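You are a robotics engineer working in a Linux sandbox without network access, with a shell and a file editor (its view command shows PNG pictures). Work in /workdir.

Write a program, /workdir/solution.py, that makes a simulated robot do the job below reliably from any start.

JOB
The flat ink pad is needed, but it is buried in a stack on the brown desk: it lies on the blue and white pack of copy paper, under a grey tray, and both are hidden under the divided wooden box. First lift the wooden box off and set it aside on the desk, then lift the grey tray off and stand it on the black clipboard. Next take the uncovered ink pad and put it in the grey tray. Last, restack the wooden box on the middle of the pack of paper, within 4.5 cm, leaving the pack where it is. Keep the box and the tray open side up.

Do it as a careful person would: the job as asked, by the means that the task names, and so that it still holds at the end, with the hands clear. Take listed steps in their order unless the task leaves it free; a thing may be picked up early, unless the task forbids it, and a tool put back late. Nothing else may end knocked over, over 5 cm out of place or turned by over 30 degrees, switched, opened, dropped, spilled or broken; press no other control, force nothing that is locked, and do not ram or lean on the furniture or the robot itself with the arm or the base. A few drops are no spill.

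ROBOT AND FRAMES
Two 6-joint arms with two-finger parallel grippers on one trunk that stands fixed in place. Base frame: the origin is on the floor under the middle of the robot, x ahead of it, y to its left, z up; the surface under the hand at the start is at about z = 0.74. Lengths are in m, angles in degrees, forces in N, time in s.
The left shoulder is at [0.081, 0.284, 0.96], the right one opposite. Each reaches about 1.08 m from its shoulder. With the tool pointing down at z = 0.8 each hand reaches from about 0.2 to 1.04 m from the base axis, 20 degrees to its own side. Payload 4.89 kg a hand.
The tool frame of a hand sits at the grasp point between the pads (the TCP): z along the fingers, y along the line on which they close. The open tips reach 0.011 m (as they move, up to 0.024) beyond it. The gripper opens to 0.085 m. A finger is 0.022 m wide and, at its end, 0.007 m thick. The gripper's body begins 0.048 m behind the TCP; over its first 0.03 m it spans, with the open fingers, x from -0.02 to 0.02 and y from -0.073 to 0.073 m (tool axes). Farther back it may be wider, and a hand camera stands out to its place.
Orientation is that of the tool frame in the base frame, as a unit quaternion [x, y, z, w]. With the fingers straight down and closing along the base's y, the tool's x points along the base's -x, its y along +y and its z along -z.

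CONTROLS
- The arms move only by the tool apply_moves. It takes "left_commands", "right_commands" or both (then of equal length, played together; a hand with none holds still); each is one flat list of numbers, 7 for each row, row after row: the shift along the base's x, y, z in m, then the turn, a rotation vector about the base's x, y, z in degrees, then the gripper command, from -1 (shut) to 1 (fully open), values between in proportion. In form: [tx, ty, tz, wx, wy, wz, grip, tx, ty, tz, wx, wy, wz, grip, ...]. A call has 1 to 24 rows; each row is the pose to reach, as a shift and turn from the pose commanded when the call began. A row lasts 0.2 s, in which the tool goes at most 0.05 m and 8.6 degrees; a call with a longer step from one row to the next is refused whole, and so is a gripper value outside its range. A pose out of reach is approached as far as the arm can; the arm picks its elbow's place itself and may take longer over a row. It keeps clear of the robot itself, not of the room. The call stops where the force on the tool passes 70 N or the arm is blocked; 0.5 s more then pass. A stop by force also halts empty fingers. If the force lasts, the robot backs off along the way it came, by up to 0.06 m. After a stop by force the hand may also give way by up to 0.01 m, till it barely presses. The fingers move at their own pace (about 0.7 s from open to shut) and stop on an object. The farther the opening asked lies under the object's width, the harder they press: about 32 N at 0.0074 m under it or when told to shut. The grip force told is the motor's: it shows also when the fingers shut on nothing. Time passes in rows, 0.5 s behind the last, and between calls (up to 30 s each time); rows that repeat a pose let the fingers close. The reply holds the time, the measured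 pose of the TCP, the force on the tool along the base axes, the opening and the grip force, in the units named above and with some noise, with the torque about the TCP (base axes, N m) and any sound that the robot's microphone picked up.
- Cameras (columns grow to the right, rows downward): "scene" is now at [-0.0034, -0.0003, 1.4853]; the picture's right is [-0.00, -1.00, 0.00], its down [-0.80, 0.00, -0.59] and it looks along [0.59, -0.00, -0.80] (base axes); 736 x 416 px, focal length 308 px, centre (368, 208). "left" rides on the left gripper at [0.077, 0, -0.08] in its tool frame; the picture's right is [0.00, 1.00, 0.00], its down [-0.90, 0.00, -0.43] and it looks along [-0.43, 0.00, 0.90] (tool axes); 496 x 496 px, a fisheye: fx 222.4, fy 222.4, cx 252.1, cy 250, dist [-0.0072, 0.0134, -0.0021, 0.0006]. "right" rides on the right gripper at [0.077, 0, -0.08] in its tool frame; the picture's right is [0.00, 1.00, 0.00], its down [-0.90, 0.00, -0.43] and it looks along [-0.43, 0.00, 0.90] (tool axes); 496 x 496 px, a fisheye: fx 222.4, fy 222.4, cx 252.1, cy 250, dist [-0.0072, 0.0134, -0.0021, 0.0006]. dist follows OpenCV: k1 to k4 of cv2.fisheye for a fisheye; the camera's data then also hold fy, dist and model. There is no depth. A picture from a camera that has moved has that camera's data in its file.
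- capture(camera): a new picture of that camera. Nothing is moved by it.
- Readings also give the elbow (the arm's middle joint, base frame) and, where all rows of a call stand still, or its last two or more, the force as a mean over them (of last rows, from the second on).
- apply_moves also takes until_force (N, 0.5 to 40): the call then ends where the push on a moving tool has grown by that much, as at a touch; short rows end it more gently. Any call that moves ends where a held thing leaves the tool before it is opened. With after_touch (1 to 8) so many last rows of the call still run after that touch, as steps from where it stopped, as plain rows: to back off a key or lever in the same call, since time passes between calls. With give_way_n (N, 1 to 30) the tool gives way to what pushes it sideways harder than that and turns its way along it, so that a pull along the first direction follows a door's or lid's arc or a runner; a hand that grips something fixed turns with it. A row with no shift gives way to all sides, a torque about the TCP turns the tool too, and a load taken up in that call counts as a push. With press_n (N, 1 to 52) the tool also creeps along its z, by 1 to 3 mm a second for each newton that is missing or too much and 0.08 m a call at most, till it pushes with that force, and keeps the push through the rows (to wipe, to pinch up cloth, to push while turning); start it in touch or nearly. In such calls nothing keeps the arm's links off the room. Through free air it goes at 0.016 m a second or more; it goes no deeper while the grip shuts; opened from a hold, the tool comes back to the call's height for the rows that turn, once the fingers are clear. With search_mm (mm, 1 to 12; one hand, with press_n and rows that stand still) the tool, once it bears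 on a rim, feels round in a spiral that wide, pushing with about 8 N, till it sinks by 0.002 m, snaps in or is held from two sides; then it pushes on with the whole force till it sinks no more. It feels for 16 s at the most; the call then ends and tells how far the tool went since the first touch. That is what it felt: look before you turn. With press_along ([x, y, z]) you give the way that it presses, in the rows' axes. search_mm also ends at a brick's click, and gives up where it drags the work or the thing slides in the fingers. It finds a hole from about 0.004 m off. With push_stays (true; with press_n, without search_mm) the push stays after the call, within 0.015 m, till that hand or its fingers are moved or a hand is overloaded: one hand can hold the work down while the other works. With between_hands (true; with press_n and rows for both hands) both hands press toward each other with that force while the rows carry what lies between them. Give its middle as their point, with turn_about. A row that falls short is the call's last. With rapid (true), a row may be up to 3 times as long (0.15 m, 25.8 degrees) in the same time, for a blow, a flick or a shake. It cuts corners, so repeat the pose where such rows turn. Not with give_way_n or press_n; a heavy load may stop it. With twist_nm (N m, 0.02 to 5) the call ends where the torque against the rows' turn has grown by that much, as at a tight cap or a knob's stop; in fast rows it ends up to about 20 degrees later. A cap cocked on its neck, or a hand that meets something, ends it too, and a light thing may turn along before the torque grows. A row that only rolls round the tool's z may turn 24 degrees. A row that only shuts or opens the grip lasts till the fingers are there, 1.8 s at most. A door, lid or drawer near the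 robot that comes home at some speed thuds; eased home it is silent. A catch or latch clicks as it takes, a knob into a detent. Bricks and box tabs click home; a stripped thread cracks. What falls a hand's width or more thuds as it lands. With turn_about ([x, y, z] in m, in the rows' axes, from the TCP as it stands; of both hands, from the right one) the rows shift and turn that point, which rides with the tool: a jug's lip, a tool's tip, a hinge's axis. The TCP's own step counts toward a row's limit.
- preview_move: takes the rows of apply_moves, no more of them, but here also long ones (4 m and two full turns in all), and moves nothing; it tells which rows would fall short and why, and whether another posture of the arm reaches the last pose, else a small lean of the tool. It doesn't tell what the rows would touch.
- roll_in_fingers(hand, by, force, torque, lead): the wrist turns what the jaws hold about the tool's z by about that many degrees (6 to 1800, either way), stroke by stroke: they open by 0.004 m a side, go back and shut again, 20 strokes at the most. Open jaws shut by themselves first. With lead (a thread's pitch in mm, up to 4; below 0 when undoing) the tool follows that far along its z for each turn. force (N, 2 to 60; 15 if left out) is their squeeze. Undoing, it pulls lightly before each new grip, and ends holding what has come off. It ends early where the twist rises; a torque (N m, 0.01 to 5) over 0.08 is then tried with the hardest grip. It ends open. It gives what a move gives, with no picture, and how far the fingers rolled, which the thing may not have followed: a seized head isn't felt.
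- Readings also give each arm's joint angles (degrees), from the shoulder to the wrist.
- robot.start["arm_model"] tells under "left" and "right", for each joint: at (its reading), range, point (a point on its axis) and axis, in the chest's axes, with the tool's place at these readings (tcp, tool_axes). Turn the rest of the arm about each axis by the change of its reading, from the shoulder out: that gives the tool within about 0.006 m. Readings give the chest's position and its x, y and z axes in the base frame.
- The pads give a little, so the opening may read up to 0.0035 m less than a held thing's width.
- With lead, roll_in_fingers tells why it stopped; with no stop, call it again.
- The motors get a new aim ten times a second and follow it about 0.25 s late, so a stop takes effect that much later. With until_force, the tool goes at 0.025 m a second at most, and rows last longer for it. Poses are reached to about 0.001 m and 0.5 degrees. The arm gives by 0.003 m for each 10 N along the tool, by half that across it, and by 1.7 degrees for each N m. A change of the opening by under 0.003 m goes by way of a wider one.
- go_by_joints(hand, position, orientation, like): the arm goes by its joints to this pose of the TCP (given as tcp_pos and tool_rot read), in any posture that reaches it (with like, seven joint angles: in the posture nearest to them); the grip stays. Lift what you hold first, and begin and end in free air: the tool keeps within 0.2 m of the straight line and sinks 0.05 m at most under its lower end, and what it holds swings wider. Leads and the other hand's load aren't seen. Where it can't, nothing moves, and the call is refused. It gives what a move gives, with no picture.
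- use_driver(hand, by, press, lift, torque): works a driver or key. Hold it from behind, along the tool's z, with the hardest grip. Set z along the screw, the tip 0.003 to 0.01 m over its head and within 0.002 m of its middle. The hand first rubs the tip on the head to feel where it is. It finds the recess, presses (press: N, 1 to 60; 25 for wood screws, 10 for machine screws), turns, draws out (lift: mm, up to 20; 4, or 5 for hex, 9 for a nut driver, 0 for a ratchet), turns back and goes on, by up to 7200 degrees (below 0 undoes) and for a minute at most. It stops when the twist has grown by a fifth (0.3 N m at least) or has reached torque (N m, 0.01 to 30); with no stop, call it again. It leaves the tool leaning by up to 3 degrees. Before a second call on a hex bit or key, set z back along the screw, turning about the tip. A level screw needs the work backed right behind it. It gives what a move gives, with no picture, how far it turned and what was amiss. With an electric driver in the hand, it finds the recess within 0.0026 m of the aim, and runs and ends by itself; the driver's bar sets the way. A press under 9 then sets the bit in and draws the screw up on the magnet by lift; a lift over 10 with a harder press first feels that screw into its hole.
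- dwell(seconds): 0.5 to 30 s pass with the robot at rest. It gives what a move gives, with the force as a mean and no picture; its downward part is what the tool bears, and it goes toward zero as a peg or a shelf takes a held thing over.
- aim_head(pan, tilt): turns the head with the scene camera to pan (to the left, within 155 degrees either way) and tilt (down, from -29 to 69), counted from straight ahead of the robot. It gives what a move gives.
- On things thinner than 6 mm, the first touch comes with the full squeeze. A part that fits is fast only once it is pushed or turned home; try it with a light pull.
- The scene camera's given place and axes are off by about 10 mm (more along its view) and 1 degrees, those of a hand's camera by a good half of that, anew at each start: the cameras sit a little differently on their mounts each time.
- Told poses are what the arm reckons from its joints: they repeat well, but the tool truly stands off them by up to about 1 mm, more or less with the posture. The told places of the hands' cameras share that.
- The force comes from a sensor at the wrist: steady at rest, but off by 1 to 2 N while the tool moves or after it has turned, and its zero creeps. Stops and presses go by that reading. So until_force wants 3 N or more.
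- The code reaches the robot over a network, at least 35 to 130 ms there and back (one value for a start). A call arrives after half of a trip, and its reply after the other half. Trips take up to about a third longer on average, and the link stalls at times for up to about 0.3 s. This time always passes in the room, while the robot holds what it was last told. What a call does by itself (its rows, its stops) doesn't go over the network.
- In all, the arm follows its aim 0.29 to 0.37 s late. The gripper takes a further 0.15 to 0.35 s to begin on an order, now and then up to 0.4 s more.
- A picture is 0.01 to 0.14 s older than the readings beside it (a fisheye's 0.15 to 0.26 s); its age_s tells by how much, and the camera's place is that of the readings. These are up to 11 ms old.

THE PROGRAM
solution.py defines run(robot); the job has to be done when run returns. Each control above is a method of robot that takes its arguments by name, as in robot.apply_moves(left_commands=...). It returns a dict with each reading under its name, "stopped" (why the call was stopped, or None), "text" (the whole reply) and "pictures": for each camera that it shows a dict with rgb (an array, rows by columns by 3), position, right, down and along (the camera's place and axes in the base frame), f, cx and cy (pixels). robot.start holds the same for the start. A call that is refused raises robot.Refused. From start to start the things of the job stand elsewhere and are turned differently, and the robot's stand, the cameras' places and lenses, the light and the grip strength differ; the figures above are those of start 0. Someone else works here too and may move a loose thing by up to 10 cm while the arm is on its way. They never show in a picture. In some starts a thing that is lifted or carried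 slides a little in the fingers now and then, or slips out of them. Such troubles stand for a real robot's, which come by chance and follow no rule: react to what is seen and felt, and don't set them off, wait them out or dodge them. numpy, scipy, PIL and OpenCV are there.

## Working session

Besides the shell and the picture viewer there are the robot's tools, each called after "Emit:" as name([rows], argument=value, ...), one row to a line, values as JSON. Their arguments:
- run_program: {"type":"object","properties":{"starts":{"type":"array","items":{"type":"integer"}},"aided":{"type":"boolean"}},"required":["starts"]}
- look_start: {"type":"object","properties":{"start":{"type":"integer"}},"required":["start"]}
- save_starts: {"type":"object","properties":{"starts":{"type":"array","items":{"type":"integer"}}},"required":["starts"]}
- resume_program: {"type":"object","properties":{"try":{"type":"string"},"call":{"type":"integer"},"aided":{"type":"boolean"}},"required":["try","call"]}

Start 0 reads:
t: 0.0
left_tcp_pos: [0.5798, 0.3644, 1.1065]
left_tool_rot: [0.0, 1.0, 0.0, 0.001]
left_wrist_force: [0.0, 0.0, 0.0]
left_moment: [0.0, 0.0, 0.0]
left_grip_width: 0.0852
left_grasp_force: 0.1
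left_joint angles: [-8.8, 1.9, 0.0, 93.4, 95.4, 90.0, -8.8]
left_elbow: [0.075, 0.4149, 1.385]
right_tcp_pos: [0.5539, -0.0857, 1.0636]
right_tool_rot: [0.001, 1.0, 0.001, 0.0]
right_wrist_force: [0.0, 0.0, 0.0]
right_moment: [0.0, 0.0, 0.0]
right_grip_width: 0.0852
right_grasp_force: 0.1
right_joint angles: [21.1, 12.9, 0.0, 87.2, 100.2, 89.9, 21.1]
right_elbow: [0.1459, -0.379, 1.374]
chest position: [0.0001, -0.0001, 0.9602]
chest axes: [[1.0, -0.0002, 0.0], [0.0002, 1.0, 0.0], [0.0, 0.0, 1.0]]
head pan, tilt: [-0.2, 53.6]
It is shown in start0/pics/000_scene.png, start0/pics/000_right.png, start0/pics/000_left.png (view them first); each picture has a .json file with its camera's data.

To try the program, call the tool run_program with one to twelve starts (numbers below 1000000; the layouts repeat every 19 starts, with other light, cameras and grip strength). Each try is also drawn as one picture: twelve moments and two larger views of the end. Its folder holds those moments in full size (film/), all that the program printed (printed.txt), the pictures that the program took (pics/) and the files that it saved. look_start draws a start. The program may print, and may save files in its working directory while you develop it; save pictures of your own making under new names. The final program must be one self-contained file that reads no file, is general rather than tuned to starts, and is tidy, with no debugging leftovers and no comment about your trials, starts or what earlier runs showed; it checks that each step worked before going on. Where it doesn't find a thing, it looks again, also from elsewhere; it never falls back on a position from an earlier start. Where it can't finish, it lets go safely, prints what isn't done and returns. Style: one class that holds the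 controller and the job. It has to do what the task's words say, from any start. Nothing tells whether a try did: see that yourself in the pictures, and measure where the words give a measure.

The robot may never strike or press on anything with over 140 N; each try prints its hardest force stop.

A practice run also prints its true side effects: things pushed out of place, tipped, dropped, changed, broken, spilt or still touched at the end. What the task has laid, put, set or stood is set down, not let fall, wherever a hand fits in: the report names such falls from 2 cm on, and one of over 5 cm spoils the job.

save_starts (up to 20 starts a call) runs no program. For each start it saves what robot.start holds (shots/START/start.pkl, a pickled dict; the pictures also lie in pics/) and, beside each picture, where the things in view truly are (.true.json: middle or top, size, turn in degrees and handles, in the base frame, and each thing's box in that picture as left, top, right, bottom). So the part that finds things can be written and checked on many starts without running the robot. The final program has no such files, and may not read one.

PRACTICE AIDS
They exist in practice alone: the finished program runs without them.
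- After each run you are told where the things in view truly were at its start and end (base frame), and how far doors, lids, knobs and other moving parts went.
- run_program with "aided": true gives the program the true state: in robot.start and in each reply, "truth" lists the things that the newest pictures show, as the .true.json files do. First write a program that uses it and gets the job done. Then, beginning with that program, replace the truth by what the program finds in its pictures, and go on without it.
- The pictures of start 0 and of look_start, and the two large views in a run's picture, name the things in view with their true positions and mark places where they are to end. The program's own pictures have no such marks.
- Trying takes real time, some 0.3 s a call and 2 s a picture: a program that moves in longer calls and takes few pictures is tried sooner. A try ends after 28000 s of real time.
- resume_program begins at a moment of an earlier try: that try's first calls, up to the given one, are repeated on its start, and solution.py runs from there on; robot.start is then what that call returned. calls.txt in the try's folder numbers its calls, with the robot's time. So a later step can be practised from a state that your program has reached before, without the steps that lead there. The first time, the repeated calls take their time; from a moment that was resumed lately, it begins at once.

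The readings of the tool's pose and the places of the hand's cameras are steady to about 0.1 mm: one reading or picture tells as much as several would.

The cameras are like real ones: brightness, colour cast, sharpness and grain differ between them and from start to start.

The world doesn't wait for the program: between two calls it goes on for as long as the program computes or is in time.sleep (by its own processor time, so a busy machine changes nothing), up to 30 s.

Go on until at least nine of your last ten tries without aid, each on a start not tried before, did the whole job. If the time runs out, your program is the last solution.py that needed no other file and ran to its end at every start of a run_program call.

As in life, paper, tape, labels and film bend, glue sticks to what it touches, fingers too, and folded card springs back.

```bash
cd /workdir; ls -laR . | head -50; cat start0/pics/*.json; nproc; python3 -c "import cv2, scipy, numpy; print(cv2.__version__, scipy.__version__, numpy.__version__)"
```

```text
.:
total 16
drwxr-xr-x  4 agent agent 4096 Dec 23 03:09 .
drwxr-xr-x 22 root  root  4096 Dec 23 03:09 ..
drwxr-xr-x  2 agent agent 4096 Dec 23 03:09 pics
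drwxr-xr-x  3 agent agent 4096 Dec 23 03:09 start0

./pics:
total 8
drwxr-xr-x 2 agent agent 4096 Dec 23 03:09 .
drwxr-xr-x 4 agent agent 4096 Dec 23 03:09 ..

./start0:
total 12
drwxr-xr-x 3 agent agent 4096 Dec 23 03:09 .
drwxr-xr-x 4 agent agent 4096 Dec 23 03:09 ..
drwxr-xr-x 2 agent agent 4096 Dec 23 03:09 pics

./start0/pics:
total 992
drwxr-xr-x 2 agent agent   4096 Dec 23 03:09 .
drwxr-xr-x 3 agent agent   4096 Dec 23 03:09 ..
-rw-r--r-- 1 agent agent    270 Jan  1  1970 000_left.json
-rw-r--r-- 1 agent agent 310387 Jan  1  1970 000_left.png
-rw-r--r-- 1 agent agent    273 Jan  1  1970 000_right.json
-rw-r--r-- 1 agent agent 286675 Jan  1  1970 000_right.png
-rw-r--r-- 1 agent agent    198 Jan  1  1970 000_scene.json
-rw-r--r-- 1 agent agent 393414 Jan  1  1970 000_scene.png
{"position": [0.5026, 0.365, 1.1872], "right": [0.0017, 1.0, 0.0001], "down": [0.9014, -0.0016, 0.433], "along": [0.433, -0.0006, -0.9014], "f": 222.4, "cx": 252.1, "cy": 250.0, "fy": 222.4, "dist": [-0.0072, 0.0134, -0.0021, 0.0006], "model": "fisheye", "age_s": 0.237}{"position": [0.4766, -0.0854, 1.1438], "right": [0.0022, 1.0, 0.0015], "down": [0.9019, -0.0027, 0.4318], "along": [0.4318, 0.0003, -0.9019], "f": 222.4, "cx": 252.1, "cy": 250.0, "fy": 222.4, "dist": [-0.0072, 0.0134, -0.0021, 0.0006], "model": "fisheye", "age_s": 0.203}{"position": [-0.0034, -0.0003, 1.4853], "right": [-0.0036, -1.0, 0.0], "down": [-0.8045, 0.0029, -0.5939], "along": [0.5939, -0.0021, -0.8045], "f": 307.9, "cx": 368.0, "cy": 208.0, "age_s": 0.024}2
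4.12.0 1.16.1 2.3.5
```

View /workdir/start0/pics/000_scene.png

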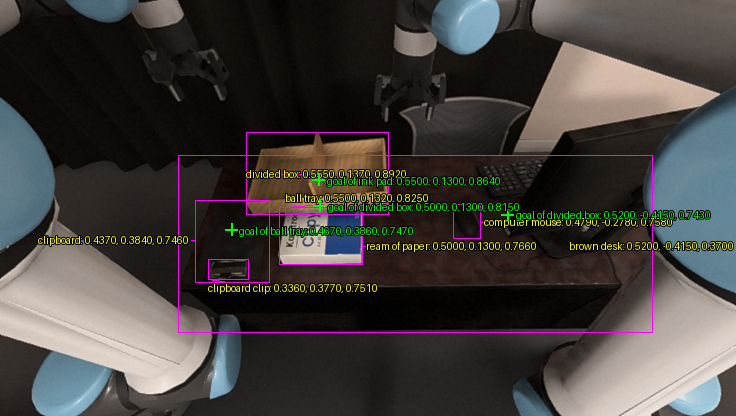

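View /workdir/start0/pics/000_right.png

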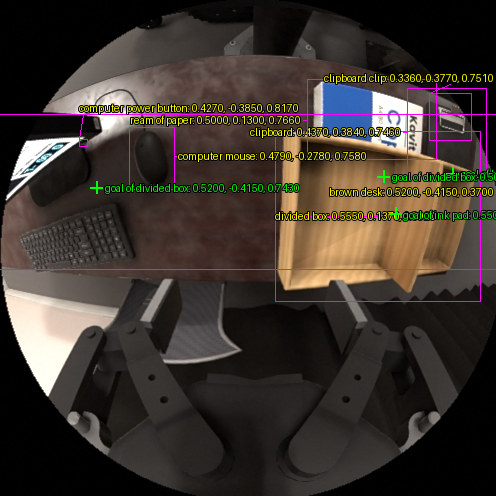

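View /workdir/start0/pics/000_left.png

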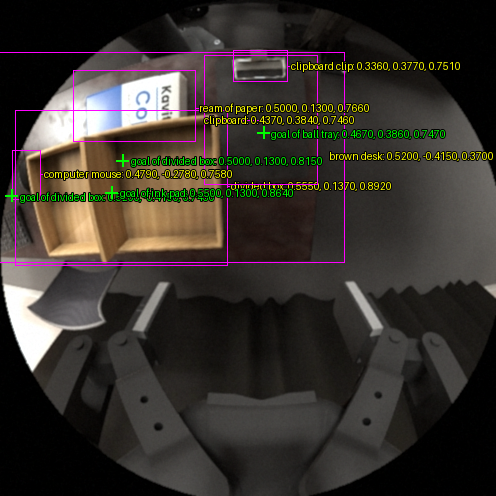

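Emit:
save_starts(starts=[0,1,2,3,4,5,6,7,8,9,10,11,12,13,14,15,16,17,18])

```text
shots/0: start.pkl, pics/000_scene.true.json, pics/000_right.true.json, pics/000_left.true.json
shots/1: start.pkl, pics/000_scene.true.json, pics/000_right.true.json, pics/000_left.true.json
shots/2: start.pkl, pics/000_scene.true.json, pics/000_right.true.json, pics/000_left.true.json
shots/3: start.pkl, pics/000_scene.true.json, pics/000_right.true.json, pics/000_left.true.json
shots/4: start.pkl, pics/000_scene.true.json, pics/000_right.true.json, pics/000_left.true.json
shots/5: start.pkl, pics/000_scene.true.json, pics/000_right.true.json, pics/000_left.true.json
shots/6: start.pkl, pics/000_scene.true.json, pics/000_right.true.json, pics/000_left.true.json
shots/7: start.pkl, pics/000_scene.true.json, pics/000_right.true.json, pics/000_left.true.json
shots/8: start.pkl, pics/000_scene.true.json, pics/000_right.true.json, pics/000_left.true.json
shots/9: start.pkl, pics/000_scene.true.json, pics/000_right.true.json, pics/000_left.true.json
shots/10: start.pkl, pics/000_scene.true.json, pics/000_right.true.json, pics/000_left.true.json
shots/11: start.pkl, pics/000_scene.true.json, pics/000_right.true.json, pics/000_left.true.json
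shots/12: start.pkl, pics/000_scene.true.json, pics/000_right.true.json, pics/000_left.true.json
shots/13: start.pkl, pics/000_scene.true.json, pics/000_right.true.json, pics/000_left.true.json
shots/14: start.pkl, pics/000_scene.true.json, pics/000_right.true.json, pics/000_left.true.json
shots/15: start.pkl, pics/000_scene.true.json, pics/000_right.true.json, pics/000_left.true.json
shots/16: start.pkl, pics/000_scene.true.json, pics/000_right.true.json, pics/000_left.true.json
shots/17: start.pkl, pics/000_scene.true.json, pics/000_right.true.json, pics/000_left.true.json
shots/18: start.pkl, pics/000_scene.true.json, pics/000_right.true.json, pics/000_left.true.json
```

```bash
cd /workdir; ls shots/0 shots/0/pics; cat shots/0/pics/000_scene.true.json; echo; cat shots/0/pics/000_right.true.json; python3 -c "
import pickle
d=pickle.load(open('shots/0/start.pkl','rb'))
for k,v in d.items():
    if k!='pictures': print(k,repr(v))
for k,v in d['pictures'].items(): print(k,{a:(b if a!='rgb' else b.shape) for a,b in v.items()})
"
```

```text
shots/0:
pics
start.pkl

shots/0/pics:
000_left.json
000_left.png
000_left.true.json
000_right.json
000_right.png
000_right.true.json
000_scene.json
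000_scene.png
000_scene.true.json
{"time_s": 0.0, "things": [{"name": "divided box", "centre": [0.555, 0.137, 0.892], "size": [0.2, 0.36, 0.098], "yaw": 0.0, "tilt": 6, "foot_top_z": [0.825, 0.958], "box": [246, 132, 388, 214]}, {"name": "brown desk", "centre": [0.52, -0.415, 0.37], "size": [1.83, 0.47, 0.74], "yaw": -90.0, "tilt": 0, "foot_top_z": [0.0, 0.74], "box": [178, 155, 652, 332]}, {"name": "ball tray", "centre": [0.55, 0.132, 0.825], "size": [0.16, 0.22, 0.035], "yaw": 0.0, "tilt": 6, "foot_top_z": [0.797, 0.854], "box": [285, 207, 361, 214]}, {"name": "clipboard", "centre": [0.437, 0.384, 0.746], "size": [0.26, 0.17, 0.013], "yaw": -176.0, "tilt": 0, "foot_top_z": [0.74, 0.752], "box": [195, 200, 269, 282]}, {"name": "ream of paper", "centre": [0.5, 0.13, 0.766], "size": [0.3, 0.212, 0.052], "yaw": 0.0, "tilt": 0, "foot_top_z": [0.74, 0.792], "box": [279, 207, 362, 264]}, {"name": "computer mouse", "centre": [0.479, -0.278, 0.758], "size": [0.06, 0.108, 0.037], "yaw": -78.0, "tilt": 0, "foot_top_z": [0.74, 0.777], "box": [453, 204, 480, 238]}, {"name": "computer power button", "centre": [0.427, -0.385, 0.817], "handles": [[0.431, -0.385, 0.817]], "moves": "slides", "axis": [-0.97, -0.23, 0.0], "now": -0.0, "shut_open": [0.0, 0.003]}, {"name": "clipboard clip", "centre": [0.336, 0.377, 0.751], "moves": "turns", "axis": [0.07, -1.0, 0.0], "pivot": [0.321, 0.376, 0.749], "now": -0.0, "shut_open": [0.0, 30.0], "box": [208, 259, 248, 279]}]}
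{"time_s": 0.0, "things": [{"name": "divided box", "centre": [0.555, 0.137, 0.892], "size": [0.2, 0.36, 0.098], "yaw": 0.0, "tilt": 6, "foot_top_z": [0.825, 0.958], "box": [275, 131, 480, 301]}, {"name": "brown desk", "centre": [0.52, -0.415, 0.37], "size": [1.83, 0.47, 0.74], "yaw": -90.0, "tilt": 0, "foot_top_z": [0.0, 0.74], "box": [-2, 114, 500, 269]}, {"name": "ball tray", "centre": [0.55, 0.132, 0.825], "size": [0.16, 0.22, 0.035], "yaw": 0.0, "tilt": 6, "foot_top_z": [0.797, 0.854]}, {"name": "clipboard", "centre": [0.437, 0.384, 0.746], "size": [0.26, 0.17, 0.013], "yaw": -176.0, "tilt": 0, "foot_top_z": [0.74, 0.752], "box": [407, 88, 486, 177]}, {"name": "ream of paper", "centre": [0.5, 0.13, 0.766], "size": [0.3, 0.212, 0.052], "yaw": 0.0, "tilt": 0, "foot_top_z": [0.74, 0.792], "box": [307, 79, 436, 159]}, {"name": "computer mouse", "centre": [0.479, -0.278, 0.758], "size": [0.06, 0.108, 0.037], "yaw": -78.0, "tilt": 0, "foot_top_z": [0.74, 0.777], "box": [129, 127, 174, 189]}, {"name": "computer power button", "centre": [0.427, -0.385, 0.817], "handles": [[0.431, -0.385, 0.817]], "moves": "slides", "axis": [-0.97, -0.23, 0.0], "now": -0.0, "shut_open": [0.0, 0.003], "box": [79, 139, 87, 146]}, {"name": "clipboard clip", "centre": [0.336, 0.377, 0.751], "moves": "turns", "axis": [0.07, -1.0, 0.0], "pivot": [0.321, 0.376, 0.749], "now": -0.0, "shut_open": [0.0, 30.0], "box": [429, 93, 471, 140]}]}stopped None
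text 't: 0.0\nleft_tcp_pos: [0.5798, 0.3644, 1.1065]\nleft_tool_rot: [0.0, 1.0, 0.0, 0.001]\nleft_wrist_force: [0.0, 0.0, 0.0]\nleft_moment: [0.0, 0.0, 0.0]\nleft_grip_width: 0.0852\nleft_grasp_force: 0.1\nleft_joint angles: [-8.8, 1.9, 0.0, 93.4, 95.4, 90.0, -8.8]\nleft_elbow: [0.075, 0.4149, 1.385]\nright_tcp_pos: [0.5539, -0.0857, 1.0636]\nright_tool_rot: [0.001, 1.0, 0.001, 0.0]\nright_wrist_force: [0.0, 0.0, 0.0]\nright_moment: [0.0, 0.0, 0.0]\nright_grip_width: 0.0852\nright_grasp_force: 0.1\nright_joint angles: [21.1, 12.9, 0.0, 87.2, 100.2, 89.9, 21.1]\nright_elbow: [0.1459, -0.379, 1.374]\nchest position: [0.0001, -0.0001, 0.9602]\nchest axes: [[1.0, -0.0002, 0.0], [0.0002, 1.0, 0.0], [0.0, 0.0, 1.0]]\nhead pan, tilt: [-0.2, 53.6]'
t 0.0
left_tcp_pos [0.5798, 0.3644, 1.1065]
left_tool_rot [0.0, 1.0, 0.0, 0.001]
left_wrist_force [0.0, 0.0, 0.0]
left_moment [0.0, 0.0, 0.0]
left_grip_width 0.0852
left_grasp_force 0.1
left_joint angles [-8.8, 1.9, 0.0, 93.4, 95.4, 90.0, -8.8]
left_elbow [0.075, 0.4149, 1.385]
right_tcp_pos [0.5539, -0.0857, 1.0636]
right_tool_rot [0.001, 1.0, 0.001, 0.0]
right_wrist_force [0.0, 0.0, 0.0]
right_moment [0.0, 0.0, 0.0]
right_grip_width 0.0852
right_grasp_force 0.1
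right_joint angles [21.1, 12.9, 0.0, 87.2, 100.2, 89.9, 21.1]
right_elbow [0.1459, -0.379, 1.374]
chest position [0.0001, -0.0001, 0.9602]
chest axes [[1.0, -0.0002, 0.0], [0.0002, 1.0, 0.0], [0.0, 0.0, 1.0]]
head pan, tilt [-0.2, 53.6]
arm_model {'left': {'at': [-8.77, 1.94, 0.0, 93.38, 95.44, 89.98, -8.79], 'range': [[-170.0, 170.0], [-95.0, 112.0], [0.0, 0.0], [2.0, 164.0], [-66.0, 273.0], [-170.0, 170.0], [-175.0, 175.0]], 'point': [[0.06, 0.42, 0.0], [0.081, 0.2836, 0.0], [0.081, 0.2836, 0.0], [0.0753, 0.4153, 0.4248], [0.461, 0.4748, 0.3884], [0.4804, 0.3493, 0.3884], [0.5794, 0.3645, 0.2886]], 'axis': [[0.0, 0.0, -1.0], [-0.1524, 0.9883, 0.0], [0.0, 0.0, 0.0], [-0.1524, 0.9883, 0.0], [0.1524, -0.9883, 0.0], [0.9883, 0.1524, 0.002], [-0.002, 0.0, 1.0]], 'slides': [False, False, False, False, False, False, False], 'tcp': [0.5797, 0.3645, 0.1465], 'tool_axes': [[-1.0, 0.0004, -0.002], [0.0004, 1.0, 0.0], [0.002, 0.0, -1.0]]}, 'right': {'at': [21.1, 12.92, 0.0, 87.19, 100.17, 89.94, 21.14], 'range': [[-170.0, 170.0], [-95.0, 112.0], [0.0, 0.0], [2.0, 164.0], [-66.0, 273.0], [-170.0, 170.0], [-175.0, 175.0]], 'point': [[0.06, -0.42, 0.0], [0.0103, -0.2913, 0.0], [0.0103, -0.2913, 0.0], [0.1462, -0.3793, 0.4142], [0.5062, -0.2403, 0.3454], [0.4605, -0.1219, 0.3454], [0.5538, -0.0857, 0.2455]], 'axis': [[0.0, 0.0, 1.0], [-0.36, 0.933, 0.0], [0.0, 0.0, 0.0], [-0.36, 0.933, 0.0], [0.36, -0.933, 0.0], [-0.933, -0.36, -0.001], [0.0006, 0.0014, -1.0]], 'slides': [False, False, False, False, False, False, False], 'tcp': [0.5539, -0.0855, 0.1034], 'tool_axes': [[-1.0, 0.0007, -0.0006], [0.0007, 1.0, 0.0014], [0.0006, 0.0014, -1.0]]}}
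scene {'position': array([-3.4000e-03, -3.0000e-04,  1.4853e+00]), 'right': array([-0.0036, -1.    ,  0.    ]), 'down': array([-0.8045,  0.0029, -0.5939]), 'along': array([ 0.5939, -0.0021, -0.8045]), 'f': 307.9, 'cx': 368.0, 'cy': 208.0, 'age_s': 0.024, 'rgb': (416, 736, 3)}
right {'position': array([ 0.4766, -0.0854,  1.1438]), 'right': array([0.0022, 1.    , 0.0015]), 'down': array([ 0.9019, -0.0027,  0.4318]), 'along': array([ 4.318e-01,  3.000e-04, -9.019e-01]), 'f': 222.4, 'cx': 252.1, 'cy': 250.0, 'fy': 222.4, 'dist': array([-0.0072,  0.0134, -0.0021,  0.0006]), 'model': 'fisheye', 'age_s': 0.203, 'rgb': (496, 496, 3)}
left {'position': array([0.5026, 0.365 , 1.1872]), 'right': array([1.7e-03, 1.0e+00, 1.0e-04]), 'down': array([ 0.9014, -0.0016,  0.433 ]), 'along': array([ 4.330e-01, -6.000e-04, -9.014e-01]), 'f': 222.4, 'cx': 252.1, 'cy': 250.0, 'fy': 222.4, 'dist': array([-0.0072,  0.0134, -0.0021,  0.0006]), 'model': 'fisheye', 'age_s': 0.237, 'rgb': (496, 496, 3)}
```

```bash
cd /workdir; mkdir -p v; python3 -c "
import pickle,numpy as np,cv2
ims=[]
for s in range(19):
    d=pickle.load(open(f'shots/{s}/start.pkl','rb'))
    im=d['pictures']['scene']['rgb'][:,:,::-1].copy()
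    cv2.putText(im,str(s),(10,30),0,1,(0,255,0),2)
    ims.append(im)
ims.append(ims[0]*0)
for k in range(0,20,6):
    sub=ims[k:k+6]
    cv2.imwrite(f'v/sc{k}.png',np.vstack([np.hstack(sub[i:i+2]) for i in range(0,len(sub),2)]))
"
```

```text
(no output)
```

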